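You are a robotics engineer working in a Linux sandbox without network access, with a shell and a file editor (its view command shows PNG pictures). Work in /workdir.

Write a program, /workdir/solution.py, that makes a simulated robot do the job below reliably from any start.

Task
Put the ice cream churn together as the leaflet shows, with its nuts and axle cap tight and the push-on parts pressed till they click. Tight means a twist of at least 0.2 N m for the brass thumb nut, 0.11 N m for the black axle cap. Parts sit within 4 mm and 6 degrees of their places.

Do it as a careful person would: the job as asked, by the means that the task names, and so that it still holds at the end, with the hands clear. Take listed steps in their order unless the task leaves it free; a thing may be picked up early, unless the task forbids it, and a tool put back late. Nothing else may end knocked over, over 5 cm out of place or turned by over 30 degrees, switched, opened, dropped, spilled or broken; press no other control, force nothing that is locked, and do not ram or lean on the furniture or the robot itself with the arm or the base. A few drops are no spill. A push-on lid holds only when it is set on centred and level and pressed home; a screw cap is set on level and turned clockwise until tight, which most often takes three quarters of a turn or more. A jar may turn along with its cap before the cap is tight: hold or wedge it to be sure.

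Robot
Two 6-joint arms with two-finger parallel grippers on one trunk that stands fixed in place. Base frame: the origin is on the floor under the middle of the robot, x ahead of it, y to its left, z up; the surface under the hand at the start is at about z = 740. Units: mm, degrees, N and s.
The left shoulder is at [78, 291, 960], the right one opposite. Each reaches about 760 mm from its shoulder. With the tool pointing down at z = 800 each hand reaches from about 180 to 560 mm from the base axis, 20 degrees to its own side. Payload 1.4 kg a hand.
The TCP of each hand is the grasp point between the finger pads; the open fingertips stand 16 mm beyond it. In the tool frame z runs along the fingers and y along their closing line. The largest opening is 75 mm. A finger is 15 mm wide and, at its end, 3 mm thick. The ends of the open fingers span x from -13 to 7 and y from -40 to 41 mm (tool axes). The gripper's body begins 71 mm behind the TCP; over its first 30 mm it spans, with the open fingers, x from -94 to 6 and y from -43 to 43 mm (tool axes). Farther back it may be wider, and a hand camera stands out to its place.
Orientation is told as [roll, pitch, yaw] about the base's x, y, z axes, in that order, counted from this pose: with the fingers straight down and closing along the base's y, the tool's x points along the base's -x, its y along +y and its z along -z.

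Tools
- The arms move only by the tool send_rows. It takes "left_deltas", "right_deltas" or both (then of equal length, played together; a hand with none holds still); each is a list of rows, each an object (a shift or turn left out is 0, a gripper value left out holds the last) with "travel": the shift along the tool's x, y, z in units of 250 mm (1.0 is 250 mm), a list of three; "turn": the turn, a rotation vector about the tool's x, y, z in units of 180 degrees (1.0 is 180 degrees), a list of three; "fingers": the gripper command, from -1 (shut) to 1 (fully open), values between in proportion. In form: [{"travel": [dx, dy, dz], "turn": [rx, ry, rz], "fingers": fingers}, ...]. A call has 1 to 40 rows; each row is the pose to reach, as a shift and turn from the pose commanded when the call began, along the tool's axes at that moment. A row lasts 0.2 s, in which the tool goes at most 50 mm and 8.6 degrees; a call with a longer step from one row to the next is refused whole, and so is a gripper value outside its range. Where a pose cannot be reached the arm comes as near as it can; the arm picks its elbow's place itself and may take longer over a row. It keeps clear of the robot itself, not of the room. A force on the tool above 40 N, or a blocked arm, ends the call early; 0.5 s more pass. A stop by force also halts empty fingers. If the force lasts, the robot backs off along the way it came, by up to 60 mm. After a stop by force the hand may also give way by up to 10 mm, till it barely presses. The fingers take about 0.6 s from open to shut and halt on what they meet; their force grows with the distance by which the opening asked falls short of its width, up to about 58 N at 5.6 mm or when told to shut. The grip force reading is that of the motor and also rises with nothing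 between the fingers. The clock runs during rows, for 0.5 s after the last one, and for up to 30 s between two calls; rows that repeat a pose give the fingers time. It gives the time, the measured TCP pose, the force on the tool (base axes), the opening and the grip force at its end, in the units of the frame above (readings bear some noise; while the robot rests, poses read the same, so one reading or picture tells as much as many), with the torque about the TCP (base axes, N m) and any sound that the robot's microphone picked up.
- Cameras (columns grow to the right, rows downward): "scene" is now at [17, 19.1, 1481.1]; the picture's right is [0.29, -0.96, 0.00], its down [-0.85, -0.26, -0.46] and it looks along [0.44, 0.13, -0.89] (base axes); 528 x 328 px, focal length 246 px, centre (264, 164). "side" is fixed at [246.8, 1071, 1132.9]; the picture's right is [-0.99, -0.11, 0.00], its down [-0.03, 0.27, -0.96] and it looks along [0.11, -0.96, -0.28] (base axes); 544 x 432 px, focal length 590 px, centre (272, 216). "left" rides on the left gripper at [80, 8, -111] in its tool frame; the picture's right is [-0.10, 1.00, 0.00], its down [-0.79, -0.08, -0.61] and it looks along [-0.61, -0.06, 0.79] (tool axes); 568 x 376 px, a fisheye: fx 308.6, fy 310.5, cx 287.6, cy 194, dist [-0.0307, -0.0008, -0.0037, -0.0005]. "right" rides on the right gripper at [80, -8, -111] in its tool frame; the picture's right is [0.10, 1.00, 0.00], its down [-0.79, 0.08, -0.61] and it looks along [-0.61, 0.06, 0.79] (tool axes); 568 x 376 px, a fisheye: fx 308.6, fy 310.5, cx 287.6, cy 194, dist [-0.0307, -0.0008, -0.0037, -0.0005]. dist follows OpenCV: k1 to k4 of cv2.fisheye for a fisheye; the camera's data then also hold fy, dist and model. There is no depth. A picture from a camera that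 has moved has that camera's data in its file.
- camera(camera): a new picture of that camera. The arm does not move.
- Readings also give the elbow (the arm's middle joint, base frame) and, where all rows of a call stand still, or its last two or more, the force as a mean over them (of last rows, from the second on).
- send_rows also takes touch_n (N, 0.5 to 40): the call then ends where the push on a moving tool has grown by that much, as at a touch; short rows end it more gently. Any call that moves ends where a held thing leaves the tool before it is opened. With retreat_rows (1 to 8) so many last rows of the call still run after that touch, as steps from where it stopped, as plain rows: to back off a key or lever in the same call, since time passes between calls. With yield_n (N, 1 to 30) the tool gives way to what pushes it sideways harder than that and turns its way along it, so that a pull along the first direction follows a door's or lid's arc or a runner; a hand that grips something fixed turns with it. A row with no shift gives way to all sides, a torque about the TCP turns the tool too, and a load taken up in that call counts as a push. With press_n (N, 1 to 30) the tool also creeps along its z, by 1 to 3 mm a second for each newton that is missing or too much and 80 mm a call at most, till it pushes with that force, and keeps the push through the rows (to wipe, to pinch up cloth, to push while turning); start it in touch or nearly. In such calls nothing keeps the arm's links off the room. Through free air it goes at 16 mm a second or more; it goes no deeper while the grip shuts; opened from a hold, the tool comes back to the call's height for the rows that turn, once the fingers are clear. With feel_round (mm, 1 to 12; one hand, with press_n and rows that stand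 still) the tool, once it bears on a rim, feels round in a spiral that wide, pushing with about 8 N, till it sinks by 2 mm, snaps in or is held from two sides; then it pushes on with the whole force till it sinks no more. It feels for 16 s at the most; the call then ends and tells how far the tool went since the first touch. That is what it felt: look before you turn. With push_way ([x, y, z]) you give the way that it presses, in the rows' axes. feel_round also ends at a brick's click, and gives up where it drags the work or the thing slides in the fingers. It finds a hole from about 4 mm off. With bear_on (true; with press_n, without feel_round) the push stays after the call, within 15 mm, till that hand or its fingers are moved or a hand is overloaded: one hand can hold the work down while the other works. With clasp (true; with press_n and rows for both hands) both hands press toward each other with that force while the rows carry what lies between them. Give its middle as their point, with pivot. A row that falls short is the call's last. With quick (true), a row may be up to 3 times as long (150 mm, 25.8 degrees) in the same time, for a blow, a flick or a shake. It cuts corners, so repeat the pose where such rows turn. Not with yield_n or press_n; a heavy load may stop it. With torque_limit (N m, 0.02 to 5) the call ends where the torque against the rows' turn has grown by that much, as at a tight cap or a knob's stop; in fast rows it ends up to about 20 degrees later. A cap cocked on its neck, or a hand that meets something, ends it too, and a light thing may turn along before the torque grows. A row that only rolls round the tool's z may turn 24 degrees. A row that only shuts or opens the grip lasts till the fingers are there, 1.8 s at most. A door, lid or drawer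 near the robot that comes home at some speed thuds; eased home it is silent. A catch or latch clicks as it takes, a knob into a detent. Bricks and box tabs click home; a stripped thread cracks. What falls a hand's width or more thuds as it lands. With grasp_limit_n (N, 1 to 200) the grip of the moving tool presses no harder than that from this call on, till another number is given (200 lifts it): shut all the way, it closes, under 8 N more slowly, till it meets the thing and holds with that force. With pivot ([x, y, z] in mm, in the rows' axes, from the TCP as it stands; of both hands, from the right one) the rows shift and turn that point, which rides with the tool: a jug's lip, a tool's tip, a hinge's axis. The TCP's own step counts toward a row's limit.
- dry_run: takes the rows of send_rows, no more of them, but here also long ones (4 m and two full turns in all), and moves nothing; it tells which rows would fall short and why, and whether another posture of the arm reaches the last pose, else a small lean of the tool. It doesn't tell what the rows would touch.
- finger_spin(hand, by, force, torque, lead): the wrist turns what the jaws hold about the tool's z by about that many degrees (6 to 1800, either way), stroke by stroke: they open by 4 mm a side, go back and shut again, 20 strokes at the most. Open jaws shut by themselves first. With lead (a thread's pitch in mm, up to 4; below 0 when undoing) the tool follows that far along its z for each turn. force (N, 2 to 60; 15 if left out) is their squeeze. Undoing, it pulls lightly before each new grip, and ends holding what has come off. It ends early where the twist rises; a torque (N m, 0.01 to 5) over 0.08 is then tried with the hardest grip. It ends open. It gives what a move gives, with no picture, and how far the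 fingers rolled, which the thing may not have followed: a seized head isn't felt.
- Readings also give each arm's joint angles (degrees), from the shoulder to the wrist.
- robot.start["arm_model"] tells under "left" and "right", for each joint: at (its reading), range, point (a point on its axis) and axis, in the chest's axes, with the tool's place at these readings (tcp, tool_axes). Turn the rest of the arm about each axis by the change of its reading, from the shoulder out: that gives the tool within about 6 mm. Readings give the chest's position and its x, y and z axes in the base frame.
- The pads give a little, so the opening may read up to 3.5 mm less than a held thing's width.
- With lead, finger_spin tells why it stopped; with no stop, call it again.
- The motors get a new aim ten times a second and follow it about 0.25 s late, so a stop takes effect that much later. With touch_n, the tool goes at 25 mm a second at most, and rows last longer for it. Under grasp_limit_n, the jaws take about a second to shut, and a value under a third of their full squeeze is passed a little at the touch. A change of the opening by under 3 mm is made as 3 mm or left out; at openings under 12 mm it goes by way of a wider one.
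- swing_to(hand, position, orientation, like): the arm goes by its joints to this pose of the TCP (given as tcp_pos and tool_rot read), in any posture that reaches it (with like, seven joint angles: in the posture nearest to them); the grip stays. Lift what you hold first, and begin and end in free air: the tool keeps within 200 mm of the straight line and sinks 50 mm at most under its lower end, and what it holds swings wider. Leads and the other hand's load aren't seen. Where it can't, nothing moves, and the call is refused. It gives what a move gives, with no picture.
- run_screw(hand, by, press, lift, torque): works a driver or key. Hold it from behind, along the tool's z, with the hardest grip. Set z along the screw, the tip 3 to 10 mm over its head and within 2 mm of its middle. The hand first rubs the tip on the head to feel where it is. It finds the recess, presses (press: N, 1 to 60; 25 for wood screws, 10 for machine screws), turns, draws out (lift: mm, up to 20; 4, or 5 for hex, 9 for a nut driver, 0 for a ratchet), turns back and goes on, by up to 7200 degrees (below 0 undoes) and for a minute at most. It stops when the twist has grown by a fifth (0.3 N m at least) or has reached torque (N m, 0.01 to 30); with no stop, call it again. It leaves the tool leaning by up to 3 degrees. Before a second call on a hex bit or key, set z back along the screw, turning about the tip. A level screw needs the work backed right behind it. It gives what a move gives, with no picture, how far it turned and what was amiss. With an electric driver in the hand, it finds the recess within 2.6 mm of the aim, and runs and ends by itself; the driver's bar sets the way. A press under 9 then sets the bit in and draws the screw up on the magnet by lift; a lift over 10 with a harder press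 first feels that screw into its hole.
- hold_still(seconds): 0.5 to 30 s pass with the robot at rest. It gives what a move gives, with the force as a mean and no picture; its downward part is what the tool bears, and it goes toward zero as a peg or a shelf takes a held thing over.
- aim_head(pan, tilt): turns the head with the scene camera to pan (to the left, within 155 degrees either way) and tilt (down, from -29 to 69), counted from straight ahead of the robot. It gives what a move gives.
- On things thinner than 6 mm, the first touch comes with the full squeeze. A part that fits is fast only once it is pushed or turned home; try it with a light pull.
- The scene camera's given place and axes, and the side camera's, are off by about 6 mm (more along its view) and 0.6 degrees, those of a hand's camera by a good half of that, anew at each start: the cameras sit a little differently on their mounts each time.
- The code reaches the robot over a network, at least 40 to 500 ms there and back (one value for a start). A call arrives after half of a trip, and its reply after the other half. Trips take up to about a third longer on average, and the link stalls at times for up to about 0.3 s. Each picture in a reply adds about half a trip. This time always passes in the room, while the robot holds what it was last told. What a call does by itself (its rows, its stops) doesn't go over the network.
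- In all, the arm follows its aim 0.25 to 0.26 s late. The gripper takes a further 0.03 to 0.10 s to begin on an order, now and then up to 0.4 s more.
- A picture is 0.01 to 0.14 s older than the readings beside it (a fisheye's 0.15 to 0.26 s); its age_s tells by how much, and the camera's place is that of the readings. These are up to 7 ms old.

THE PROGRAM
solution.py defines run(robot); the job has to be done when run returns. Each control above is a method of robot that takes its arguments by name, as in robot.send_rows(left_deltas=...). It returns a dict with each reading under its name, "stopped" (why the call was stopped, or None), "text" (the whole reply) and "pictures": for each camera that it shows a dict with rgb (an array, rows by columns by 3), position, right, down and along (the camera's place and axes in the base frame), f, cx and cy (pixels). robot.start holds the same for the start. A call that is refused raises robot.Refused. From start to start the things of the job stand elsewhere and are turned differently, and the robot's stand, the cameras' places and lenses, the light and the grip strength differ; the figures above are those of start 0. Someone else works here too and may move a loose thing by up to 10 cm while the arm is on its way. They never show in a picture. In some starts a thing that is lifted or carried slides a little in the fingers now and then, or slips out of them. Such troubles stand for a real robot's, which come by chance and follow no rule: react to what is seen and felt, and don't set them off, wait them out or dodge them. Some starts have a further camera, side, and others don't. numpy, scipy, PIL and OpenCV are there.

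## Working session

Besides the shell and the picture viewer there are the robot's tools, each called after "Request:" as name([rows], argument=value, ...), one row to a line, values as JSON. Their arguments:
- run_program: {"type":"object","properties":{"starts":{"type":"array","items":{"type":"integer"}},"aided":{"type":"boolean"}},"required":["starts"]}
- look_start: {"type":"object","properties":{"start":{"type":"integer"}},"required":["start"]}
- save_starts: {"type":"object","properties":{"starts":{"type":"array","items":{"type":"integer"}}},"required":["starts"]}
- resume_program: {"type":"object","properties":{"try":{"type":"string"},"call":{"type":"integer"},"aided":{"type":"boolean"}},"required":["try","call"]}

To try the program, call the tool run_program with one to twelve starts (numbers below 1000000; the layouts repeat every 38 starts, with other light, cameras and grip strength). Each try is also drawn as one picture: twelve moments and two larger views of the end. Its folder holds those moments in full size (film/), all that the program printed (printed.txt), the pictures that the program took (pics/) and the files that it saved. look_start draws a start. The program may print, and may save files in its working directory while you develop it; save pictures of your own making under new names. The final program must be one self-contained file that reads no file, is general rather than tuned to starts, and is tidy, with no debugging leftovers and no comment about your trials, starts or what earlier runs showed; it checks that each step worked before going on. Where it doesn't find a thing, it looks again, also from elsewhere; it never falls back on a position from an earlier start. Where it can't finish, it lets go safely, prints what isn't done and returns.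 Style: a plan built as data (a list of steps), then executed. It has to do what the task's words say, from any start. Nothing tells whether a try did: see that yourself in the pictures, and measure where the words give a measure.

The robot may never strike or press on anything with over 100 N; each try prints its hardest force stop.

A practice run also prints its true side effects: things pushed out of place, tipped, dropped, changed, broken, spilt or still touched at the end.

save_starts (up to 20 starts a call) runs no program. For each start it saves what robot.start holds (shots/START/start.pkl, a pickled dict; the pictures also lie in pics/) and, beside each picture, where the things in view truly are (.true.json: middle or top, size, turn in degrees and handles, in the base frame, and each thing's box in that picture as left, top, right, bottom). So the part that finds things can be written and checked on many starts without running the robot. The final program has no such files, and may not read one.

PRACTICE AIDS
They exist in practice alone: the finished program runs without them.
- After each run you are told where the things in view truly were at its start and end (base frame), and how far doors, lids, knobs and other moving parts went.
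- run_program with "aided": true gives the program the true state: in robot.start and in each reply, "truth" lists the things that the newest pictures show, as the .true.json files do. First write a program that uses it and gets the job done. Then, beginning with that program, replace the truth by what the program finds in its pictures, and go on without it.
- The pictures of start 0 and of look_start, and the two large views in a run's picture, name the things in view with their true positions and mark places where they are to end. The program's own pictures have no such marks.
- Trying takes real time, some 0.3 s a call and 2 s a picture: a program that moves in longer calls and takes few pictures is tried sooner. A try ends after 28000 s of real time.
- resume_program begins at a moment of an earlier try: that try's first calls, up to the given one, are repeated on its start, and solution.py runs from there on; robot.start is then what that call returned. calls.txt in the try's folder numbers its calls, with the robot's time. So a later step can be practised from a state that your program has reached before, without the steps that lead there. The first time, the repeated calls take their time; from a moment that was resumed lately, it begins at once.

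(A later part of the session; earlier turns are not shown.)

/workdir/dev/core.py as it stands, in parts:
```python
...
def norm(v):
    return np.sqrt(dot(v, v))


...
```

Request:
run_program(starts=[248,249,250,251,252,253,254,255,256,257,258,259])

```text
start 248: the program ran to its end; ended at 1768 s after 988 calls; force stops 0; side effects: none; picture: runs/054_start248/film.png
truly, at the start (base frame, mm): wooden churn pail middle [452.0, 120.0, 815.0], turned -134.0 degrees; cream can middle [580.0, 516.0, 798.0], turned -87.0 degrees; white dasher middle [587.0, 396.0, 817.0], turned -87.0 degrees; can lid middle [486.0, 451.0, 759.0], turned -87.0 degrees; green gear bridge middle [356.0, 375.0, 776.0], turned -73.0 degrees; large yellow gear middle [386.0, -163.0, 762.0], turned -65.0 degrees; brass thumb nut middle [332.0, -179.0, 755.0], turned -76.0 degrees; brass thumb nut middle [314.0, -241.0, 755.0], turned -1.0 degrees; small orange gear middle [372.0, -263.0, 753.0], turned -75.0 degrees; clear gear cover middle [432.0, -258.0, 757.0], turned -76.0 degrees; green crank middle [488.0, -164.0, 760.0], turned 14.0 degrees; black axle cap middle [498.0, -267.0, 756.0], turned 173.0 degrees; red crank grip middle [545.0, -121.0, 760.0], turned 59.0 degrees; blue gear board middle [446.0, -223.0, 745.0], turned -76.0 degrees; grey can board middle [494.0, 451.0, 747.0], turned -87.0 degrees
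truly, at the end (base frame, mm): wooden churn pail middle [366.0, 36.0, 815.0], turned -137.0 degrees; cream can middle [366.0, 37.0, 800.0], turned -175.0 degrees; white dasher middle [365.0, 35.0, 823.0], turned -134.0 degrees; can lid middle [366.0, 35.0, 855.0], turned -152.0 degrees; green gear bridge middle [366.0, 35.0, 895.0], turned -137.0 degrees; large yellow gear middle [340.0, 10.0, 896.0], turned 114.0 degrees; brass thumb nut middle [300.0, -26.0, 885.0], turned 33.0 degrees; brass thumb nut middle [431.0, 97.0, 885.0], turned 153.0 degrees; small orange gear middle [365.0, 35.0, 887.0], turned 47.0 degrees; clear gear cover middle [350.0, 20.0, 888.0], turned -137.0 degrees; green crank middle [321.0, 32.0, 910.0], turned -139.0 degrees; black axle cap middle [340.0, 10.0, 919.0], turned 19.0 degrees; red crank grip middle [300.0, 56.0, 927.0], turned 160.0 degrees; grey can board middle [495.0, 451.0, 747.0], turned -87.0 degrees; blue gear board middle [446.0, -223.0, 745.0], turned -76.0 degrees
The churn is put together.

start 249: the program ran to its end; ended at 2027 s after 1007 calls; force stops 0; side effects: none; picture: runs/054_start249/film.png
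truly, at the start (base frame, mm): wooden churn pail middle [496.0, 134.0, 815.0], turned -137.0 degrees; cream can middle [657.0, 380.0, 790.0], turned 19.0 degrees; white dasher middle [518.0, 390.0, 817.0], turned -84.0 degrees; can lid middle [414.0, 439.0, 759.0], turned -84.0 degrees; green gear bridge middle [355.0, 323.0, 776.0], turned 172.0 degrees; large yellow gear middle [406.0, -89.0, 762.0], turned -89.0 degrees; brass thumb nut middle [305.0, -105.0, 755.0], turned -110.0 degrees; brass thumb nut middle [444.0, -263.0, 755.0], turned 145.0 degrees; small orange gear middle [335.0, -224.0, 753.0], turned -89.0 degrees; clear gear cover middle [412.0, -188.0, 757.0], turned -89.0 degrees; green crank middle [487.0, -108.0, 760.0], turned 1.0 degrees; black axle cap middle [489.0, -215.0, 756.0], turned -89.0 degrees; red crank grip middle [652.0, -103.0, 751.0], turned -80.0 degrees; grey can board middle [422.0, 440.0, 747.0], turned -84.0 degrees; blue gear board middle [433.0, -156.0, 745.0], turned -89.0 degrees
truly, at the end (base frame, mm): wooden churn pail middle [336.0, 71.0, 815.0], turned -139.0 degrees; cream can middle [336.0, 72.0, 800.0], turned -79.0 degrees; white dasher middle [335.0, 72.0, 823.0], turned -32.0 degrees; can lid middle [335.0, 71.0, 855.0], turned 21.0 degrees; green gear bridge middle [334.0, 71.0, 895.0], turned 41.0 degrees; large yellow gear middle [361.0, 94.0, 896.0], turned -81.0 degrees; brass thumb nut middle [268.0, 11.0, 885.0], turned -109.0 degrees; brass thumb nut middle [403.0, 130.0, 885.0], turned -120.0 degrees; small orange gear middle [335.0, 72.0, 887.0], turned -100.0 degrees; clear gear cover middle [351.0, 85.0, 888.0], turned 41.0 degrees; green crank middle [381.0, 73.0, 910.0], turned 43.0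 degrees; black axle cap middle [362.0, 95.0, 919.0], turned -67.0 degrees; red crank grip middle [403.0, 50.0, 927.0], turned -91.0 degrees; grey can board middle [422.0, 440.0, 747.0], turned -84.0 degrees
The churn is put together.

start 250: the program ran to its end; ended at 1935 s after 1033 calls; force stops 0; side effects: none; picture: runs/054_start250/film.png
truly, at the start (base frame, mm): wooden churn pail middle [488.0, 20.0, 815.0], turned 19.0 degrees; cream can middle [692.0, 381.0, 790.0], turned -27.0 degrees; white dasher middle [510.0, 207.0, 817.0], turned -90.0 degrees; can lid middle [412.0, 267.0, 759.0], turned -90.0 degrees; green gear bridge middle [320.0, 266.0, 780.0], turned -90.0 degrees; large yellow gear middle [343.0, -316.0, 762.0], turned -96.0 degrees; brass thumb nut middle [345.0, -232.0, 755.0], turned -84.0 degrees; brass thumb nut middle [310.0, -175.0, 750.0], turned 117.0 degrees; small orange gear middle [503.0, -373.0, 753.0], turned 30.0 degrees; clear gear cover middle [433.0, -325.0, 757.0], turned -84.0 degrees; green crank middle [502.0, -240.0, 760.0], turned 6.0 degrees; black axle cap middle [508.0, -313.0, 756.0], turned 164.0 degrees; red crank grip middle [668.0, -163.0, 751.0], turned 1.0 degrees; blue gear board middle [452.0, -292.0, 745.0], turned -84.0 degrees; grey can board middle [420.0, 267.0, 747.0], turned -90.0 degrees
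truly, at the end (base frame, mm): wooden churn pail middle [383.0, 5.0, 815.0], turned 16.0 degrees; cream can middle [383.0, 4.0, 800.0], turned -128.0 degrees; white dasher middle [381.0, 4.0, 823.0], turned -105.0 degrees; can lid middle [382.0, 4.0, 855.0], turned -167.0 degrees; green gear bridge middle [382.0, 5.0, 895.0], turned 15.0 degrees; large yellow gear middle [417.0, 14.0, 896.0], turned -128.0 degrees; brass thumb nut middle [470.0, 29.0, 885.0], turned -157.0 degrees; brass thumb nut middle [296.0, -20.0, 885.0], turned -79.0 degrees; small orange gear middle [381.0, 4.0, 887.0], turned -110.0 degrees; clear gear cover middle [403.0, 11.0, 888.0], turned 15.0 degrees; green crank middle [425.0, -14.0, 910.0], turned 16.0 degrees; black axle cap middle [417.0, 14.0, 919.0], turned -10.0 degrees; red crank grip middle [433.0, -44.0, 927.0], turned -53.0 degrees; grey can board middle [420.0, 267.0, 747.0], turned -90.0 degrees; blue gear board middle [452.0, -291.0, 745.0], turned -84.0 degrees
small gear: the fingers did not get to the small gear
The churn is put together.

start 251: the program ran to its end; ended at 1798 s after 997 calls; force stops 0; side effects: none; picture: runs/054_start251/film.png
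truly, at the start (base frame, mm): wooden churn pail middle [575.0, 65.0, 815.0], turned 38.0 degrees; cream can middle [561.0, 448.0, 798.0], turned -93.0 degrees; white dasher middle [567.0, 342.0, 817.0], turned 118.0 degrees; can lid middle [461.0, 393.0, 759.0], turned -93.0 degrees; green gear bridge middle [369.0, 488.0, 778.0], turned 92.0 degrees; large yellow gear middle [479.0, -167.0, 762.0], turned -95.0 degrees; brass thumb nut middle [382.0, -153.0, 755.0], turned -110.0 degrees; brass thumb nut middle [418.0, -99.0, 750.0], turned 124.0 degrees; small orange gear middle [380.0, -272.0, 753.0], turned -68.0 degrees; clear gear cover middle [473.0, -266.0, 757.0], turned -95.0 degrees; green crank middle [557.0, -196.0, 760.0], turned -5.0 degrees; black axle cap middle [398.0, -317.0, 756.0], turned -179.0 degrees; red crank grip middle [608.0, -285.0, 760.0], turned -137.0 degrees; grey can board middle [469.0, 393.0, 747.0], turned -93.0 degrees; blue gear board middle [498.0, -237.0, 745.0], turned -95.0 degrees
truly, at the end (base frame, mm): wooden churn pail middle [382.0, 56.0, 815.0], turned 34.0 degrees; cream can middle [382.0, 55.0, 800.0], turned -110.0 degrees; white dasher middle [381.0, 56.0, 823.0], turned 94.0 degrees; can lid middle [381.0, 56.0, 855.0], turned -159.0 degrees; green gear bridge middle [382.0, 55.0, 895.0], turned -146.0 degrees; large yellow gear middle [352.0, 35.0, 896.0], turned -74.0 degrees; brass thumb nut middle [457.0, 106.0, 885.0], turned 129.0 degrees; brass thumb nut middle [307.0, 6.0, 885.0], turned -24.0 degrees; small orange gear middle [381.0, 56.0, 887.0], turned -55.0 degrees; clear gear cover middle [363.0, 42.0, 888.0], turned -147.0 degrees; green crank middle [334.0, 58.0, 910.0], turned -143.0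 degrees; black axle cap middle [352.0, 35.0, 919.0], turned -26.0 degrees; red crank grip middle [315.0, 83.0, 927.0], turned 8.0 degrees; grey can board middle [469.0, 393.0, 747.0], turned -93.0 degrees
The churn is put together.

start 252: the program ran to its end; ended at 1932 s after 1014 calls; force stops 0; side effects: none; picture: runs/054_start252/film.png
truly, at the start (base frame, mm): wooden churn pail middle [426.0, 99.0, 815.0], turned 124.0 degrees; cream can middle [643.0, 410.0, 790.0], turned -104.0 degrees; white dasher middle [540.0, 381.0, 817.0], turned -93.0 degrees; can lid middle [445.0, 446.0, 759.0], turned -93.0 degrees; green gear bridge middle [353.0, 452.0, 780.0], turned -93.0 degrees; large yellow gear middle [324.0, -102.0, 762.0], turned 62.0 degrees; brass thumb nut middle [269.0, -127.0, 755.0], turned 4.0 degrees; brass thumb nut middle [277.0, -168.0, 755.0], turned 12.0 degrees; small orange gear middle [328.0, -276.0, 753.0], turned -123.0 degrees; clear gear cover middle [393.0, -220.0, 757.0], turned -86.0 degrees; green crank middle [453.0, -111.0, 760.0], turned -174.0 degrees; black axle cap middle [479.0, -276.0, 756.0], turned -34.0 degrees; red crank grip middle [530.0, -227.0, 760.0], turned 170.0 degrees; blue gear board middle [412.0, -188.0, 745.0], turned -86.0 degrees; grey can board middle [453.0, 446.0, 747.0], turned -93.0 degrees
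truly, at the end (base frame, mm): wooden churn pail middle [318.0, 63.0, 815.0], turned 123.0 degrees; cream can middle [317.0, 63.0, 800.0], turned 152.0 degrees; white dasher middle [317.0, 63.0, 823.0], turned -163.0 degrees; can lid middle [317.0, 63.0, 855.0], turned -122.0 degrees; green gear bridge middle [318.0, 64.0, 895.0], turned 123.0 degrees; large yellow gear middle [299.0, 94.0, 896.0], turned -84.0 degrees; brass thumb nut middle [269.0, 138.0, 885.0], turned 22.0 degrees; brass thumb nut middle [367.0, -13.0, 885.0], turned -60.0 degrees; small orange gear middle [317.0, 63.0, 887.0], turned -131.0 degrees; clear gear cover middle [306.0, 83.0, 888.0], turned 123.0 degrees; green crank middle [323.0, 110.0, 910.0], turned 123.0 degrees; black axle cap middle [299.0, 94.0, 919.0], turned 82.0 degrees; red crank grip middle [350.0, 127.0, 927.0], turned 114.0 degrees; grey can board middle [453.0, 446.0, 747.0], turned -93.0 degrees; blue gear board middle [412.0, -188.0, 745.0], turned -86.0 degrees
The churn is put together.

start 253: the program ran to its end; ended at 1912 s after 1038 calls; force stops 0; side effects: none; picture: runs/054_start253/film.png
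truly, at the start (base frame, mm): wooden churn pail middle [477.0, 178.0, 815.0], turned -53.0 degrees; cream can middle [567.0, 515.0, 798.0], turned -106.0 degrees; white dasher middle [534.0, 400.0, 817.0], turned -106.0 degrees; can lid middle [456.0, 484.0, 759.0], turned -106.0 degrees; green gear bridge middle [355.0, 481.0, 780.0], turned -103.0 degrees; large yellow gear middle [435.0, -43.0, 762.0], turned -113.0 degrees; brass thumb nut middle [502.0, -173.0, 755.0], turned -175.0 degrees; brass thumb nut middle [338.0, -143.0, 755.0], turned -107.0 degrees; small orange gear middle [385.0, -237.0, 753.0], turned 25.0 degrees; clear gear cover middle [438.0, -160.0, 757.0], turned -85.0 degrees; green crank middle [508.0, -76.0, 760.0], turned 5.0 degrees; black axle cap middle [506.0, -226.0, 756.0], turned -137.0 degrees; red crank grip middle [571.0, -38.0, 760.0], turned 110.0 degrees; blue gear board middle [457.0, -127.0, 745.0], turned -85.0 degrees; grey can board middle [464.0, 482.0, 747.0], turned -106.0 degrees
truly, at the end (base frame, mm): wooden churn pail middle [340.0, 80.0, 815.0], turned -52.0 degrees; cream can middle [340.0, 80.0, 800.0], turned -171.0 degrees; white dasher middle [339.0, 79.0, 823.0], turned -156.0 degrees; can lid middle [340.0, 79.0, 855.0], turned 128.0 degrees; green gear bridge middle [340.0, 81.0, 895.0], turned 127.0 degrees; large yellow gear middle [318.0, 110.0, 896.0], turned 81.0 degrees; brass thumb nut middle [285.0, 151.0, 885.0], turned -130.0 degrees; brass thumb nut middle [395.0, 9.0, 885.0], turned -153.0 degrees; small orange gear middle [339.0, 79.0, 887.0], turned 58.0 degrees; clear gear cover middle [326.0, 98.0, 888.0], turned 127.0 degrees; green crank middle [340.0, 129.0, 910.0], turned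 131.0 degrees; black axle cap middle [318.0, 110.0, 919.0], turned 113.0 degrees; red crank grip middle [364.0, 149.0, 927.0], turned -41.0 degrees; grey can board middle [464.0, 482.0, 747.0], turned -106.0 degrees
The churn is put together.

start 254: the program ran to its end; ended at 1877 s after 1043 calls; force stops 0; side effects: none; picture: runs/054_start254/film.png
truly, at the start (base frame, mm): wooden churn pail middle [403.0, 125.0, 815.0], turned -141.0 degrees; cream can middle [519.0, 500.0, 798.0], turned -84.0 degrees; white dasher middle [552.0, 376.0, 817.0], turned 39.0 degrees; can lid middle [427.0, 430.0, 759.0], turned -84.0 degrees; green gear bridge middle [293.0, 403.0, 777.0], turned -95.0 degrees; large yellow gear middle [353.0, -96.0, 762.0], turned -86.0 degrees; brass thumb nut middle [278.0, -99.0, 755.0], turned -86.0 degrees; brass thumb nut middle [257.0, -146.0, 755.0], turned 170.0 degrees; small orange gear middle [275.0, -210.0, 753.0], turned -128.0 degrees; clear gear cover middle [368.0, -191.0, 757.0], turned 90.0 degrees; green crank middle [434.0, -112.0, 760.0], turned 4.0 degrees; black axle cap middle [450.0, -249.0, 756.0], turned 169.0 degrees; red crank grip middle [604.0, -46.0, 751.0], turned 64.0 degrees; blue gear board middle [383.0, -162.0, 745.0], turned -86.0 degrees; grey can board middle [435.0, 431.0, 747.0], turned -84.0 degrees
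truly, at the end (base frame, mm): wooden churn pail middle [323.0, 71.0, 815.0], turned -143.0 degrees; cream can middle [322.0, 70.0, 800.0], turned -155.0 degrees; white dasher middle [322.0, 70.0, 823.0], turned -9.0 degrees; can lid middle [321.0, 71.0, 855.0], turned 28.0 degrees; green gear bridge middle [322.0, 70.0, 895.0], turned 38.0 degrees; large yellow gear middle [350.0, 92.0, 896.0], turned 126.0 degrees; brass thumb nut middle [394.0, 125.0, 885.0], turned -10.0 degrees; brass thumb nut middle [251.0, 16.0, 885.0], turned -17.0 degrees; small orange gear middle [322.0, 70.0, 887.0], turned 157.0 degrees; clear gear cover middle [339.0, 84.0, 888.0], turned 38.0 degrees; green crank middle [368.0, 70.0, 910.0], turned 39.0 degrees; black axle cap middle [350.0, 92.0, 919.0], turned -86.0 degrees; red crank grip middle [389.0, 45.0, 927.0], turned 43.0 degrees; grey can board middle [435.0, 431.0, 747.0], turned -84.0 degrees; blue gear board middle [383.0, -162.0, 745.0], turned -86.0 degrees
grip: the fingers did not get to the grip
The churn is put together.

start 255: the program ran to its end; ended at 2149 s after 1079 calls; force stops 0; side effects: none; picture: runs/054_start255/film.png
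truly, at the start (base frame, mm): wooden churn pail middle [561.0, -55.0, 815.0], turned -168.0 degrees; cream can middle [566.0, 337.0, 798.0], turned -92.0 degrees; white dasher middle [756.0, 242.0, 809.0], turned 66.0 degrees; can lid middle [466.0, 281.0, 759.0], turned -92.0 degrees; green gear bridge middle [374.0, 285.0, 780.0], turned -92.0 degrees; large yellow gear middle [419.0, -203.0, 762.0], turned -155.0 degrees; brass thumb nut middle [330.0, -249.0, 747.0], turned 158.0 degrees; brass thumb nut middle [584.0, -454.0, 750.0], turned 99.0 degrees; small orange gear middle [369.0, -393.0, 753.0], turned -40.0 degrees; clear gear cover middle [464.0, -336.0, 757.0], turned -98.0 degrees; green crank middle [551.0, -270.0, 760.0], turned -8.0 degrees; black axle cap middle [454.0, -406.0, 756.0], turned 177.0 degrees; red crank grip middle [610.0, -298.0, 760.0], turned -172.0 degrees; grey can board middle [474.0, 281.0, 747.0], turned -92.0 degrees; blue gear board middle [490.0, -308.0, 745.0], turned -98.0 degrees
truly, at the end (base frame, mm): wooden churn pail middle [406.0, -24.0, 815.0], turned -177.0 degrees; cream can middle [406.0, -23.0, 800.0], turned -159.0 degrees; white dasher middle [406.0, -24.0, 823.0], turned 91.0 degrees; can lid middle [406.0, -23.0, 855.0], turned -142.0 degrees; green gear bridge middle [407.0, -23.0, 895.0], turned -177.0 degrees; large yellow gear middle [371.0, -25.0, 896.0], turned 74.0 degrees; brass thumb nut middle [496.0, -19.0, 885.0], turned 74.0 degrees; brass thumb nut middle [316.0, -29.0, 885.0], turned 139.0 degrees; small orange gear middle [406.0, -24.0, 887.0], turned -11.0 degrees; clear gear cover middle [385.0, -25.0, 888.0], turned -177.0 degrees; green crank middle [371.0, 4.0, 910.0],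 turned -179.0 degrees; black axle cap middle [371.0, -25.0, 919.0], turned -98.0 degrees; red crank grip middle [370.0, 36.0, 927.0], turned 149.0 degrees; grey can board middle [474.0, 281.0, 747.0], turned -92.0 degrees; blue gear board middle [490.0, -308.0, 745.0], turned -98.0 degrees
grip: the grip has moved
The churn is put together.

start 256: the program ran to its end; ended at 1722 s after 983 calls; force stops 0; side effects: none; picture: runs/054_start256/film.png
truly, at the start (base frame, mm): wooden churn pail middle [459.0, 252.0, 815.0], turned -121.0 degrees; cream can middle [650.0, 469.0, 790.0], turned -144.0 degrees; white dasher middle [486.0, 478.0, 817.0], turned -88.0 degrees; can lid middle [386.0, 534.0, 759.0], turned -88.0 degrees; green gear bridge middle [447.0, 652.0, 776.0], turned 11.0 degrees; large yellow gear middle [338.0, -12.0, 762.0], turned -84.0 degrees; brass thumb nut middle [237.0, 43.0, 747.0], turned -98.0 degrees; brass thumb nut middle [244.0, -77.0, 755.0], turned -176.0 degrees; small orange gear middle [260.0, -133.0, 753.0], turned -149.0 degrees; clear gear cover middle [352.0, -110.0, 757.0], turned -84.0 degrees; green crank middle [430.0, -13.0, 760.0], turned -73.0 degrees; black axle cap middle [416.0, -78.0, 756.0], turned -120.0 degrees; red crank grip middle [588.0, 14.0, 751.0], turned 148.0 degrees; grey can board middle [394.0, 535.0, 747.0], turned -88.0 degrees; blue gear board middle [370.0, -77.0, 745.0], turned -84.0 degrees
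truly, at the end (base frame, mm): wooden churn pail middle [367.0, 148.0, 815.0], turned -125.0 degrees; cream can middle [365.0, 147.0, 800.0], turned -126.0 degrees; white dasher middle [365.0, 147.0, 823.0], turned -62.0 degrees; can lid middle [364.0, 147.0, 855.0], turned 34.0 degrees; green gear bridge middle [366.0, 148.0, 895.0], turned 55.0 degrees; large yellow gear middle [387.0, 178.0, 896.0], turned -83.0 degrees; brass thumb nut middle [315.0, 74.0, 885.0], turned -153.0 degrees; brass thumb nut middle [419.0, 221.0, 885.0], turned -37.0 degrees; small orange gear middle [365.0, 147.0, 887.0], turned 95.0 degrees; clear gear cover middle [379.0, 166.0, 888.0], turned 55.0 degrees; green crank middle [409.0, 159.0, 910.0], turned 50.0 degrees; black axle cap middle [387.0, 177.0, 919.0], turned 109.0 degrees; red crank grip middle [434.0, 139.0, 927.0], turned 77.0 degrees; grey can board middle [394.0, 535.0, 747.0], turned -88.0 degrees
The churn is put together.

start 257: the program ran to its end; ended at 1971 s after 1034 calls; force stops 0; side effects: none; picture: runs/054_start257/film.png
truly, at the start (base frame, mm): wooden churn pail middle [401.0, 6.0, 815.0], turned 128.0 degrees; cream can middle [488.0, 393.0, 798.0], turned -74.0 degrees; white dasher middle [522.0, 278.0, 817.0], turned -74.0 degrees; can lid middle [411.0, 308.0, 759.0], turned -74.0 degrees; green gear bridge middle [258.0, 271.0, 773.0], turned 115.0 degrees; large yellow gear middle [356.0, -224.0, 762.0], turned -92.0 degrees; brass thumb nut middle [255.0, -281.0, 755.0], turned -50.0 degrees; brass thumb nut middle [513.0, -399.0, 755.0], turned 68.0 degrees; small orange gear middle [276.0, -354.0, 753.0], turned -92.0 degrees; clear gear cover middle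 [356.0, -323.0, 757.0], turned -92.0 degrees; green crank middle [435.0, -248.0, 760.0], turned -2.0 degrees; black axle cap middle [444.0, -398.0, 756.0], turned -7.0 degrees; red crank grip middle [588.0, -237.0, 751.0], turned -90.0 degrees; blue gear board middle [379.0, -293.0, 745.0], turned -92.0 degrees; grey can board middle [419.0, 310.0, 747.0], turned -74.0 degrees
truly, at the end (base frame, mm): wooden churn pail middle [401.0, 6.0, 815.0], turned 128.0 degrees; cream can middle [400.0, 6.0, 800.0], turned -133.0 degrees; white dasher middle [400.0, 8.0, 823.0], turned -127.0 degrees; can lid middle [400.0, 7.0, 855.0], turned -128.0 degrees; green gear bridge middle [402.0, 7.0, 895.0], turned 128.0 degrees; large yellow gear middle [379.0, 36.0, 896.0], turned -25.0 degrees; brass thumb nut middle [346.0, 77.0, 885.0], turned 65.0 degrees; brass thumb nut middle [457.0, -65.0, 885.0], turned 79.0 degrees; small orange gear middle [400.0, 8.0, 887.0], turned 64.0 degrees; clear gear cover middle [388.0, 25.0, 888.0], turned 129.0 degrees; green crank middle [403.0, 53.0, 910.0], turned 125.0 degrees; black axle cap middle [379.0, 36.0, 919.0], turned -112.0 degrees; red crank grip middle [429.0, 71.0, 927.0], turned 142.0 degrees; blue gear board middle [379.0, -293.0, 745.0], turned -92.0 degrees; grey can board middle [419.0, 310.0, 747.0], turned -74.0 degrees
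cover: the right arm was stopped: stopped in row 5 (right hand): the held thing left the tool; the commanded pose is now the measured one
The churn is put together.

start 258: the program ran to its end; ended at 2254 s after 1052 calls; force stops 0; side effects: none; picture: runs/054_start258/film.png
truly, at the start (base frame, mm): wooden churn pail middle [495.0, 209.0, 815.0], turned -91.0 degrees; cream can middle [476.0, 590.0, 798.0], turned -93.0 degrees; white dasher middle [533.0, 393.0, 809.0], turned 94.0 degrees; can lid middle [375.0, 536.0, 759.0], turned -93.0 degrees; green gear bridge middle [283.0, 541.0, 780.0], turned -93.0 degrees; large yellow gear middle [357.0, -7.0, 762.0], turned -80.0 degrees; brass thumb nut middle [241.0, -146.0, 750.0], turned 94.0 degrees; brass thumb nut middle [363.0, 57.0, 750.0], turned 78.0 degrees; small orange gear middle [256.0, -52.0, 753.0], turned -94.0 degrees; clear gear cover middle [319.0, -149.0, 757.0], turned 110.0 degrees; green crank middle [439.0, -15.0, 760.0], turned 10.0 degrees; black axle cap middle [294.0, -24.0, 756.0], turned -89.0 degrees; red crank grip middle [504.0, 103.0, 752.0], turned 76.0 degrees; blue gear board middle [393.0, -70.0, 745.0], turned -80.0 degrees; grey can board middle [383.0, 536.0, 747.0], turned -93.0 degrees; churn leaflet middle [731.0, 360.0, 873.0], turned -101.0 degrees
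truly, at the end (base frame, mm): wooden churn pail middle [304.0, 170.0, 815.0], turned -110.0 degrees; cream can middle [304.0, 170.0, 800.0], turned -70.0 degrees; white dasher middle [303.0, 171.0, 823.0], turned 147.0 degrees; can lid middle [304.0, 170.0, 855.0], turned -166.0 degrees; green gear bridge middle [302.0, 169.0, 895.0], turned 70.0 degrees; large yellow gear middle [315.0, 203.0, 896.0], turned -97.0 degrees; brass thumb nut middle [334.0, 255.0, 885.0], turned 145.0 degrees; brass thumb nut middle [273.0, 85.0, 885.0], turned 18.0 degrees; small orange gear middle [303.0, 171.0, 887.0], turned -26.0 degrees; clear gear cover middle [310.0, 190.0, 888.0], turned 70.0 degrees; green crank middle [342.0, 193.0, 910.0], turned 71.0 degrees; black axle cap middle [315.0, 203.0, 919.0], turned 15.0 degrees; red crank grip middle [372.0, 183.0, 927.0], turned -59.0 degrees; grey can board middle [383.0, 536.0, 747.0], turned -93.0 degrees
The churn is put together.

start 259: the program ran to its end; ended at 1982 s after 1047 calls; force stops 0; side effects: none; picture: runs/054_start259/film.png
truly, at the start (base frame, mm): wooden churn pail middle [540.0, 36.0, 815.0], turned 38.0 degrees; cream can middle [567.0, 430.0, 798.0], turned -84.0 degrees; white dasher middle [607.0, 287.0, 817.0], turned -41.0 degrees; can lid middle [476.0, 359.0, 759.0], turned -84.0 degrees; green gear bridge middle [384.0, 349.0, 780.0], turned -84.0 degrees; large yellow gear middle [396.0, -197.0, 762.0], turned -25.0 degrees; brass thumb nut middle [337.0, -294.0, 750.0], turned 169.0 degrees; brass thumb nut middle [489.0, -198.0, 755.0], turned -44.0 degrees; small orange gear middle [396.0, -332.0, 753.0], turned -93.0 degrees; clear gear cover middle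 [475.0, -302.0, 757.0], turned -93.0 degrees; green crank middle [556.0, -229.0, 760.0], turned -3.0 degrees; black axle cap middle [538.0, -360.0, 756.0], turned -27.0 degrees; red crank grip middle [701.0, -146.0, 751.0], turned -99.0 degrees; grey can board middle [484.0, 360.0, 747.0], turned -84.0 degrees; blue gear board middle [499.0, -272.0, 745.0], turned -93.0 degrees
truly, at the end (base frame, mm): wooden churn pail middle [379.0, 12.0, 815.0], turned 39.0 degrees; cream can middle [378.0, 13.0, 800.0], turned -146.0 degrees; white dasher middle [377.0, 13.0, 823.0], turned -80.0 degrees; can lid middle [377.0, 13.0, 855.0], turned -134.0 degrees; green gear bridge middle [378.0, 13.0, 895.0], turned -141.0 degrees; large yellow gear middle [350.0, -10.0, 896.0], turned -171.0 degrees; brass thumb nut middle [309.0, -45.0, 885.0], turned -49.0 degrees; brass thumb nut middle [448.0, 69.0, 885.0], turned 11.0 degrees; small orange gear middle [377.0, 13.0, 887.0], turned -11.0 degrees; clear gear cover middle [361.0, -1.0, 888.0], turned -141.0 degrees; green crank middle [332.0, 13.0, 910.0], turned -141.0 degrees; black axle cap middle [350.0, -10.0, 919.0], turned 12.0 degrees; red crank grip middle [312.0, 38.0, 927.0], turned 145.0 degrees; grey can board middle [484.0, 360.0, 747.0], turned -84.0 degrees; blue gear board middle [499.0, -272.0, 745.0], turned -93.0 degrees
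The churn is put together.
```

View /workdir/runs/054_start258/film.png

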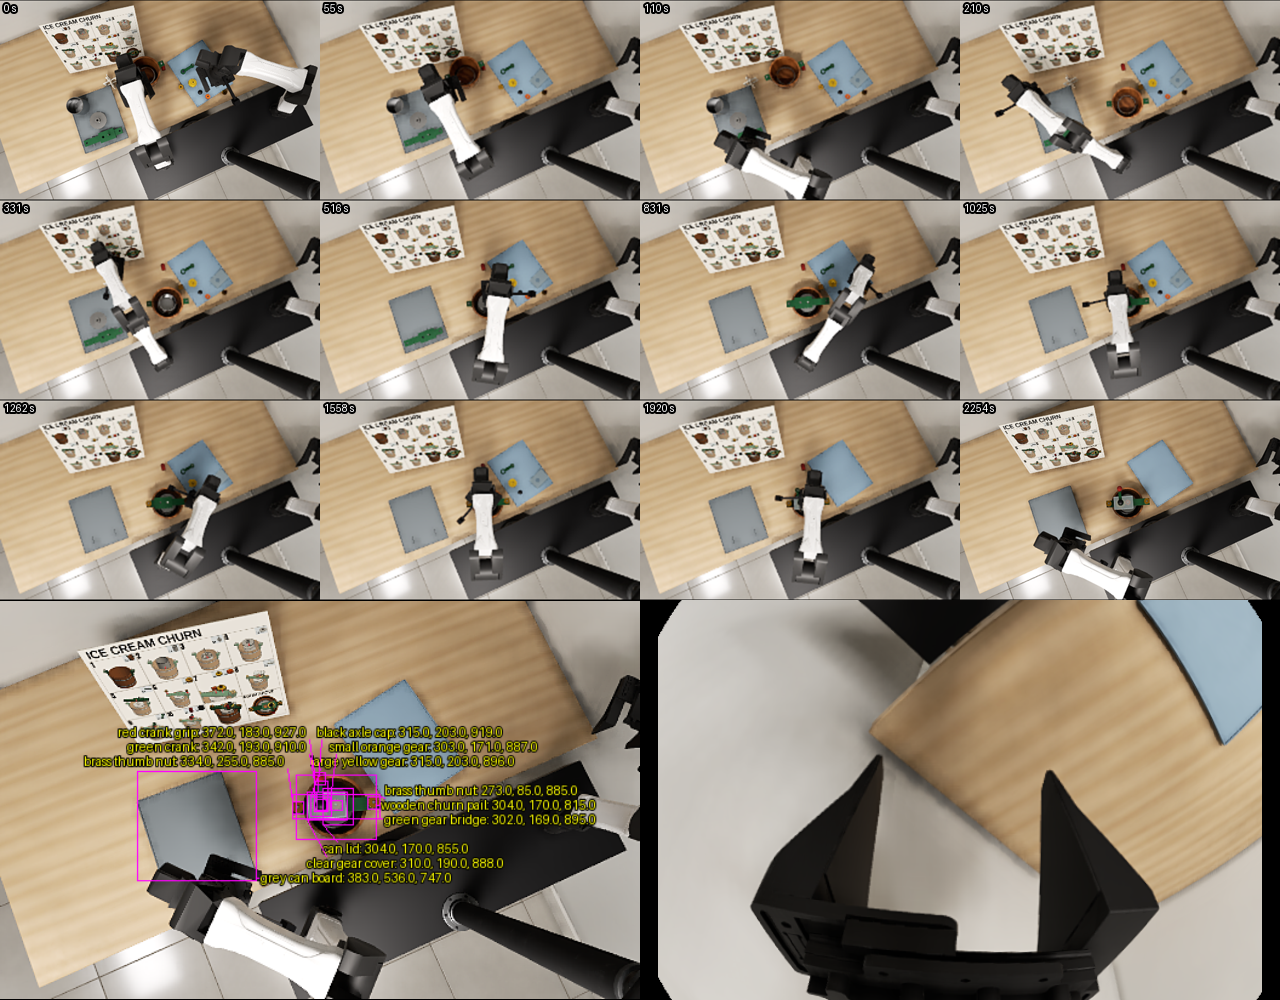

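```bash
cd /workdir && ls runs/054_start258 runs/054_start258/film && tail -5 runs/054_start258/calls.txt | cut -c1-300
```

```text
runs/054_start258:
calls.txt
film
film.png
pics
printed.txt
solution.py

runs/054_start258/film:
00_0s.png
01_55s.png
02_110s.png
03_210s.png
04_331s.png
05_516s.png
06_831s.png
07_1025s.png
08_1262s.png
09_1558s.png
10_1920s.png
11_2254s.png
1048 2244.9 s send_rows
1049 2245.3 s camera
1050 2247.8 s send_rows
1051 2248.3 s camera
1052 2253.8 s send_rows
```

```bash
cd /workdir/dev && cat > endcheck.py <<'EOF'
import numpy as np,sys
# pail can dasher lid bridge large nut nut small cover crank cap grip : x y z yaw
def check(name,s):
    v=np.array(s.split(),float).reshape(13,4); N='pail can dasher lid bridge large nut nut small cover crank cap grip'.split()
    k=round((v[4,3]-v[0,3])/180); yaw=v[0,3]+180*k; c,s_=np.cos(np.radians(yaw)),np.sin(np.radians(yaw))
    rel=(v[:,:2]-v[0,:2])@np.array([[c,-s_],[s_,c]])
    want=np.array([[0,0,815],[0,0,800],[0,0,823],[0,0,855],[0,0,895],[36,0,896],[90*np.sign(rel[6,0]),0,885],[-90*np.sign(rel[6,0]),0,885],[0,0,887],[22,0,888],[36,-29,910],[36,0,919],[36,-60,927]])
    d=np.linalg.norm(np.c_[rel,v[:,2]]-want,axis=1); w=lambda a:(a+180)%360-180
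    cy=np.radians(v[10,3]-90); g=np.linalg.norm(v[12,:2]-v[11,:2]-60*np.array([np.cos(cy),np.sin(cy)]))
    print(name,'worst(no grip) %.1f %s'%(d[:12].max(),N[d[:12].argmax()]),'grip vs pail %.1f vs crank %.1f'%(d[12],g),'yaws bridge/cover/crank',w(v[[4,9,10],3]-yaw))
if __name__=='__main__':
  D={248:'366 36 815 -137 366 37 800 0 365 35 823 0 366 35 855 0 366 35 895 -137 340 10 896 0 300 -26 885 0 431 97 885 0 365 35 887 0 350 20 888 -137 321 32 910 -139 340 10 919 0 300 56 927 0',
249:'336 71 815 -139 336 72 800 0 335 72 823 0 335 71 855 0 334 71 895 41 361 94 896 0 268 11 885 0 403 130 885 0 335 72 887 0 351 85 888 41 381 73 910 43 362 95 919 0 403 50 927 0',
250:'383 5 815 16 383 4 800 0 381 4 823 0 382 4 855 0 382 5 895 15 417 14 896 0 470 29 885 0 296 -20 885 0 381 4 887 0 403 11 888 15 425 -14 910 16 417 14 919 0 433 -44 927 0',
251:'382 56 815 34 382 55 800 0 381 56 823 0 381 56 855 0 382 55 895 -146 352 35 896 0 457 106 885 0 307 6 885 0 381 56 887 0 363 42 888 -147 334 58 910 -143 352 35 919 0 315 83 927 0',
252:'318 63 815 123 317 63 800 0 317 63 823 0 317 63 855 0 318 64 895 123 299 94 896 0 269 138 885 0 367 -13 885 0 317 63 887 0 306 83 888 123 323 110 910 123 299 94 919 0 350 127 927 0',
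253:'340 80 815 -52 340 80 800 0 339 79 823 0 340 79 855 0 340 81 895 127 318 110 896 0 285 151 885 0 395 9 885 0 339 79 887 0 326 98 888 127 340 129 910 131 318 110 919 0 364 149 927 0',
254:'323 71 815 -143 322 70 800 0 322 70 823 0 321 71 855 0 322 70 895 38 350 92 896 0 394 125 885 0 251 16 885 0 322 70 887 0 339 84 888 38 368 70 910 39 350 92 919 0 389 45 927 0',
255:'406 -24 815 -177 406 -23 800 0 406 -24 823 0 406 -23 855 0 407 -23 895 -177 371 -25 896 0 496 -19 885 0 316 -29 885 0 406 -24 887 0 385 -25 888 -177 371 4 910 -179 371 -25 919 0 370 36 927 0',
256:'367 148 815 -125 365 147 800 0 365 147 823 0 364 147 855 0 366 148 895 55 387 178 896 0 315 74 885 0 419 221 885 0 365 147 887 0 379 166 888 55 409 159 910 50 387 177 919 0 434 139 927 0',
257:'401 6 815 128 400 6 800 0 400 8 823 0 400 7 855 0 402 7 895 128 379 36 896 0 346 77 885 0 457 -65 885 0 400 8 887 0 388 25 888 129 403 53 910 125 379 36 919 0 429 71 927 0',
258:'304 170 815 -110 304 170 800 0 303 171 823 0 304 170 855 0 302 169 895 70 315 203 896 0 334 255 885 0 273 85 885 0 303 171 887 0 310 190 888 70 342 193 910 71 315 203 919 0 372 183 927 0',
259:'379 12 815 39 378 13 800 0 377 13 823 0 377 13 855 0 378 13 895 -141 350 -10 896 0 309 -45 885 0 448 69 885 0 377 13 887 0 361 -1 888 -141 332 13 910 -141 350 -10 919 0 312 38 927 0'}
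  for k,s in D.items(): check(k,s)
EOF
python3 endcheck.py; cd ..; grep -n "def straighten" -A28 src/l_mount.py
```

```text
248 worst(no grip) 1.5 large grip vs pail 1.4 vs crank 1.0 yaws bridge/cover/crank [ 0.  0. -2.]
249 worst(no grip) 2.3 large grip vs pail 0.8 vs crank 1.1 yaws bridge/cover/crank [0. 0. 2.]
250 worst(no grip) 2.2 dasher grip vs pail 1.7 vs crank 0.6 yaws bridge/cover/crank [-1. -1.  0.]
251 worst(no grip) 2.7 crank grip vs pail 4.4 vs crank 0.9 yaws bridge/cover/crank [ 0. -1.  3.]
252 worst(no grip) 1.5 cover grip vs pail 1.7 vs crank 0.8 yaws bridge/cover/crank [0. 0. 0.]
253 worst(no grip) 2.9 crank grip vs pail 3.9 vs crank 0.8 yaws bridge/cover/crank [-1. -1.  3.]
254 worst(no grip) 2.0 lid grip vs pail 1.2 vs crank 1.3 yaws bridge/cover/crank [1. 1. 2.]
255 worst(no grip) 2.6 crank grip vs pail 3.7 vs crank 1.0 yaws bridge/cover/crank [ 0.  0. -2.]
256 worst(no grip) 3.2 lid grip vs pail 4.9 vs crank 1.2 yaws bridge/cover/crank [ 0.  0. -5.]
257 worst(no grip) 2.2 dasher grip vs pail 2.9 vs crank 1.0 yaws bridge/cover/crank [ 0.  1. -3.]
258 worst(no grip) 2.2 bridge grip vs pail 0.8 vs crank 0.5 yaws bridge/cover/crank [0. 0. 1.]
259 worst(no grip) 2.2 dasher grip vs pail 2.4 vs crank 1.4 yaws bridge/cover/crank [0. 0. 0.]
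129:    def straighten(self, gate):
130-        """Leads what the part was pushed onto back to its own seat, from which it may have swung."""
131-        arm, base = self.arm, self.room.mounted(gate.on)
132-        arm.relax()
133-        align(self.room, arm, self.step)
134-        off = apply(base.step.seats(self.room)[0], gate.x * X) - origin(arm.tool @ self.part.pose)
135-        if norm(off[:2]) > 2:
136-            arm.settle(at(*off[:2]) @ arm.tool, origin(self.part.pose), 1, tries=4)
137-
138-    def run(self):
139-        *first, last = self.step.gates
140-        self.part.step, self.part.hints = self.step, [self.place(last) @ at(z=-last.travel) @ self.yaw]
141-        self.approach(self.place(last) @ at(z=-self.step.depth))
142-        for gate in first:
143-            self.lower(self.place(gate), self.HOVER + 3)
144-            next(self.entries(gate))
145-        self.arm.pushed = self.part if self.step.click else None
146-        self.lower(self.place(last), self.HOVER + 3)
147-        for place in self.entries(last):
148-            if self.step.torque or self.push_home(place @ at(z=-self.step.depth)):
149-                break
150-        self.part.mounted = True
151-        if last.swings:
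152-            self.straighten(last)
153-        release(self.room, self.arm)
154-
155-
156-class Screwing:
157-    """Screws a nut or cap down, stroke by stroke: briskly and with a light grip while it runs free,
```

```bash
cd /workdir && sed -n 1,128p src/l_mount.py; grep -n "^def release" -A22 src/k_handle.py; grep -n "^def inspect_churn" -A40 src/*.py
```

```text
# ---------------------------------------------------------------- putting parts together

def align(room, arm, step):
    """Measures how the hand, and the part in it, stand to the churn, in a new view that it returns."""
    kinds = {"pail", "bridge", "cover", *(gate.on for gate in step.gates if not gate.swings)}
    view, firm = arm.look(), [thing for thing in room.churn if thing.kind in kinds]
    if arm.held:
        follow(room, arm.held, view)
    if lock_on(view, firm, room.things) < 0.2:
        raise Trouble("the churn is not where it was")
    if step.gates[-1].swings:
        lever = room.mounted(step.gates[-1].on)
        respin([view], [lever], room.things, 24)
        lever.expect(lever.pose, (*FIXED[:5], 4))
        adjust([view], firm + [lever], (3, 2, 1.5), room.things)
    arm.steer_by(view)
    return view


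class Fitting:
    """Guides a held part onto the churn."""

    HOVER = 6.0

    def __init__(self, room, arm, step):
        self.room, self.arm, self.step, self.part = room, arm, step, arm.held
        self.yaw = rz(step.yaws[easiest(room, arm, step.seats(room), step.rise)])

    def place(self, gate):
        """Where a gate is; all count as turned like the last one."""
        return pose(origin(gate.place(self.room)), self.step.gates[-1].place(self.room)[:3, :3])

    def tool(self, place, height=0.0):
        return place @ at(z=height) @ self.yaw @ inv(self.part.pose)

    def offset(self, place):
        """The part's x, y, z and yaw, counted from a place."""
        return untwist(inv(place) @ self.arm.tool @ self.part.pose @ inv(self.yaw))[[0, 1, 2, 5]]

    def approach(self, seat):
        self.room.go(self.arm, self.arm.joints(self.tool(seat, self.step.rise)), rest=3)
        align(self.room, self.arm, self.step)

    def lower(self, place, height):
        for _ in range(8):
            above = self.offset(place)[2]
            self.arm.slide(self.tool(place, max(height, above - 25)), 0.12)
            if above < height + 25:
                return
        raise Trouble(f"the {self.part.kind} is stuck")

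    def poke(self, place, hover=HOVER):
        """Lowers the part lightly at a place, by the shoulder alone, and measures where it gets to. Where it
        stays high, a firmer push makes sure that it isn't just the shoulder's friction that holds it."""
        arm = self.arm
        shoulder = np.degrees(1 / (norm(origin(place)[:2] - arm.base) - 20))
        if (sunk := hover - self.offset(place)[2]) > hover / 2:
            arm.relax()
            arm.lead(arm.q - sunk * shoulder * Arm.SHOULDER, 0.1)
        arm.settle(self.tool(place), origin(self.part.pose), 0.4, hover * shoulder, tries=5)
        for force, high in (1, -np.inf), (3.5, -3 if self.step.torque else 0.5):
            if (height := self.offset(place)[2]) > high:
                arm.lead(arm.q + (height + hover / 2) * shoulder * Arm.SHOULDER, 0.04,
                         effort=arm.effort(origin(place), -force * UP) * Arm.SHOULDER)
        arm.bear(2.5)
        align(self.room, arm, self.step)

    def entries(self, gate):
        """Pokes about, and yields each place at which the part sinks into the gate. Each poke tells something
        of how far the measurements are out, which is most along the camera's ray."""
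        place, rng = self.place(gate), self.room.rng
        ray, closing = rotate(inv(place) @ self.arm.tool, np.array([self.part.ray, Y]))
        errors = rng.standard_t(4, (3000, 3)) * [0.7, 0.7, 0.3] + rng.standard_t(4, (3000, 1)) * ray * [1, 1, 0]
        pokes, top, drop = [], -np.inf if self.step.torque else 0, min(0.55 * gate.travel, 4)

        def fits(off):
            miss = np.hypot(norm(off[..., :2]), gate.lever * np.radians(off[..., 2]))
            return 0.01 + 0.4 * (1 + np.tanh((gate.play - miss) / 0.7))

        for _ in range(14):
            belief = np.prod([np.ones(len(errors))] + [fit if z < top - drop else 1 - fit for z, fit in pokes], 0)
            aims = -errors[rng.choice(len(errors), 80, p=belief / belief.sum())]
            aim = aims[(fits(aims[:, None] + errors) @ belief).argmax()] * [1, 1, bool(gate.lever)]
            if top == -np.inf:
                aim = 6 * closing * [1, 1, 0]  # A touch beside the hole gives the height of the peg's top.
            self.poke(place @ at(*aim[:2]) @ rz(aim[2]))
            place = self.place(gate)
            x, y, z, yaw = self.offset(place)
            if z < top - drop and np.hypot(x, y) < 7 or self.part.mounted:
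                yield place @ at(x, y) @ rz(yaw)
                if z < -5:
                    break
                top = z
            if top > -np.inf or np.hypot(x, y) > 3:
                pokes.append((z, np.maximum(fits(aim + errors), fits([x, y, yaw] + errors))))
                top = max(top, z)
        raise Trouble(f"the {self.part.kind} does not go on")

    def press(self, *forces):
        for force in forces:
            if not self.part.mounted:
                self.arm.bear(force)

    def rock(self, force):
        """Rocks the part about its foot under a push, in case it is cocked."""
        arm = self.arm
        tool, foot = arm.tool, pose(origin(arm.tool @ self.part.pose))
        for lean in ry(5), rx(5), ry(-5), rx(-5), UPRIGHT:
            if not self.part.mounted:
                arm.lead(arm.joints(foot @ lean @ inv(foot) @ tool), 0.1, 2, arm.effort(origin(foot), -force * UP))

    def push_home(self, seat):
        """Presses the part down, ever harder if it has to click. Tells whether it is home."""
        if self.offset(seat)[2] > 6:
            self.lower(seat, 3)
        if self.step.click:
            self.press(*range(4, 23, 3))
            self.rock(20)
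            self.press(25, 29, 33, 2)
            return self.part.mounted
        if self.step.loose:
            self.poke(at(*self.room.mounted("pail").middle[:2], seat[2, 3]) @ pose(rotation=seat[:3, :3]), 3)
        self.press(*range(4, 5 if self.step.loose else 14, 3), 2)
        align(self.room, self.arm, self.step)
        return self.offset(seat)[2] < 3.5

174:def release(room, arm):
175-    """Eases off, opens the fingers and lifts them clear."""
176-    arm.relax()
177-    if thing := arm.held:
178-        thing.pose, thing.holder, arm.held = arm.tool @ thing.pose, None, None
179-    arm.open(arm.opening + 12)
180-    room.rise(arm)
181-
182-
183-def easiest(room, arm, ends, rise):
184-    """Which of the ends the held part is best taken to."""
185-    tools = ends @ inv(arm.held.pose)
186-    gaps = room.clearance(arm, tools, arm.opening + 8, ["table"], load=False)
187-    ease = np.minimum(arm.margin(tools, rise), 3 * (gaps + 2))
188-    if ease.max() <= 0:
189-        raise Trouble(f"the {arm.held.kind} sits badly in the fingers")
190-    return (10 / np.maximum(ease, 0.01) + blindness(room, tools)).argmin()
191-
192-
193-def put_down(room, arm, ends):
194-    """Sets the held part on the table. One that has slipped in the fingers is lowered till it is felt to stand."""
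195-    thing = arm.held
196-    end = ends[easiest(room, arm, ends, 22)]
src/k_handle.py:74:def inspect_churn(room, arm):
src/k_handle.py-75-    if views := seek_out(room, arm, room.mounted("pail"), arm.q, locate_churn):
src/k_handle.py-76-        return views
src/k_handle.py-77-    raise Trouble("the pail is nowhere to be seen")
src/k_handle.py-78-
src/k_handle.py-79-
src/k_handle.py-80-def take_hold(room, thing, grasp, views):
src/k_handle.py-81-    """Brings the open fingers to a part, with a last look from close by, and shuts them on it."""
src/k_handle.py-82-    arm, group = grasp.arm, room.churn if thing.mounted else [thing]
src/k_handle.py-83-    arm.open(grasp.hold.width + grasp.hold.slack + 16)
src/k_handle.py-84-    room.go(arm, arm.joints(thing.pose @ grasp.tool @ at(z=-32)), rest=3)
src/k_handle.py-85-    view, match = arm.look(), thing.match
src/k_handle.py-86-    if lock_on(view, group, room.things) < 0.5 * match and thing.sightings > 30:
src/k_handle.py-87-        raise Trouble(f"the {thing.kind} has moved")
src/k_handle.py-88-    if not thing.mounted:
src/k_handle.py-89-        view.scatter = 1.5 * View.SCATTER
src/k_handle.py-90-        thing.expect_at_rest(1)
src/k_handle.py-91-        adjust(views + [view], [thing], (2, 1.5), room.things)
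src/k_handle.py-92-    arm.steer_by(view)
src/k_handle.py-93-    tool, free_lags = thing.pose @ grasp.tool, arm.lags.copy()
src/k_handle.py-94-    arm.slide(tool, 0.2)
src/k_handle.py-95-    for within in np.arange(1.5, 5, 0.5):
src/k_handle.py-96-        arm.settle(tool, PAD, 0.6, tries=1)
src/k_handle.py-97-        if there := norm(apply(arm.tool, PAD) - apply(tool, PAD)) < within:
src/k_handle.py-98-            break
src/k_handle.py-99-    arm.lags = free_lags
src/k_handle.py-100-    if not there:
src/k_handle.py-101-        raise Trouble(f"the fingers did not get to the {thing.kind}")
src/k_handle.py-102-    arm.shut(grasp.hold.force)
src/k_handle.py-103-    if not grasp.hold.met(arm.opening):
src/k_handle.py-104-        raise Trouble(f"the fingers missed the {thing.kind}")
src/k_handle.py-105-
src/k_handle.py-106-
src/k_handle.py-107-def pallor(thing, view):
src/k_handle.py-108-    """For the black cap, how much of its place doesn't show black; 1 for other parts. Its edges alone can
src/k_handle.py-109-    mislead: few of them show before a dark ground, and the crank's hub has much the same outline."""
src/k_handle.py-110-    if thing.kind != "cap":
src/k_handle.py-111-        return 1
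src/k_handle.py-112-    pixels = view.project(apply(thing.seen_from(view), thing.shape.core))
src/k_handle.py-113-    seen = sample(view.clear, pixels)
src/k_handle.py-114-    return 1 - (seen * tinted(sample(view.smooth, pixels), TINTS["cap"])).sum() / (seen.sum() + 1)
```

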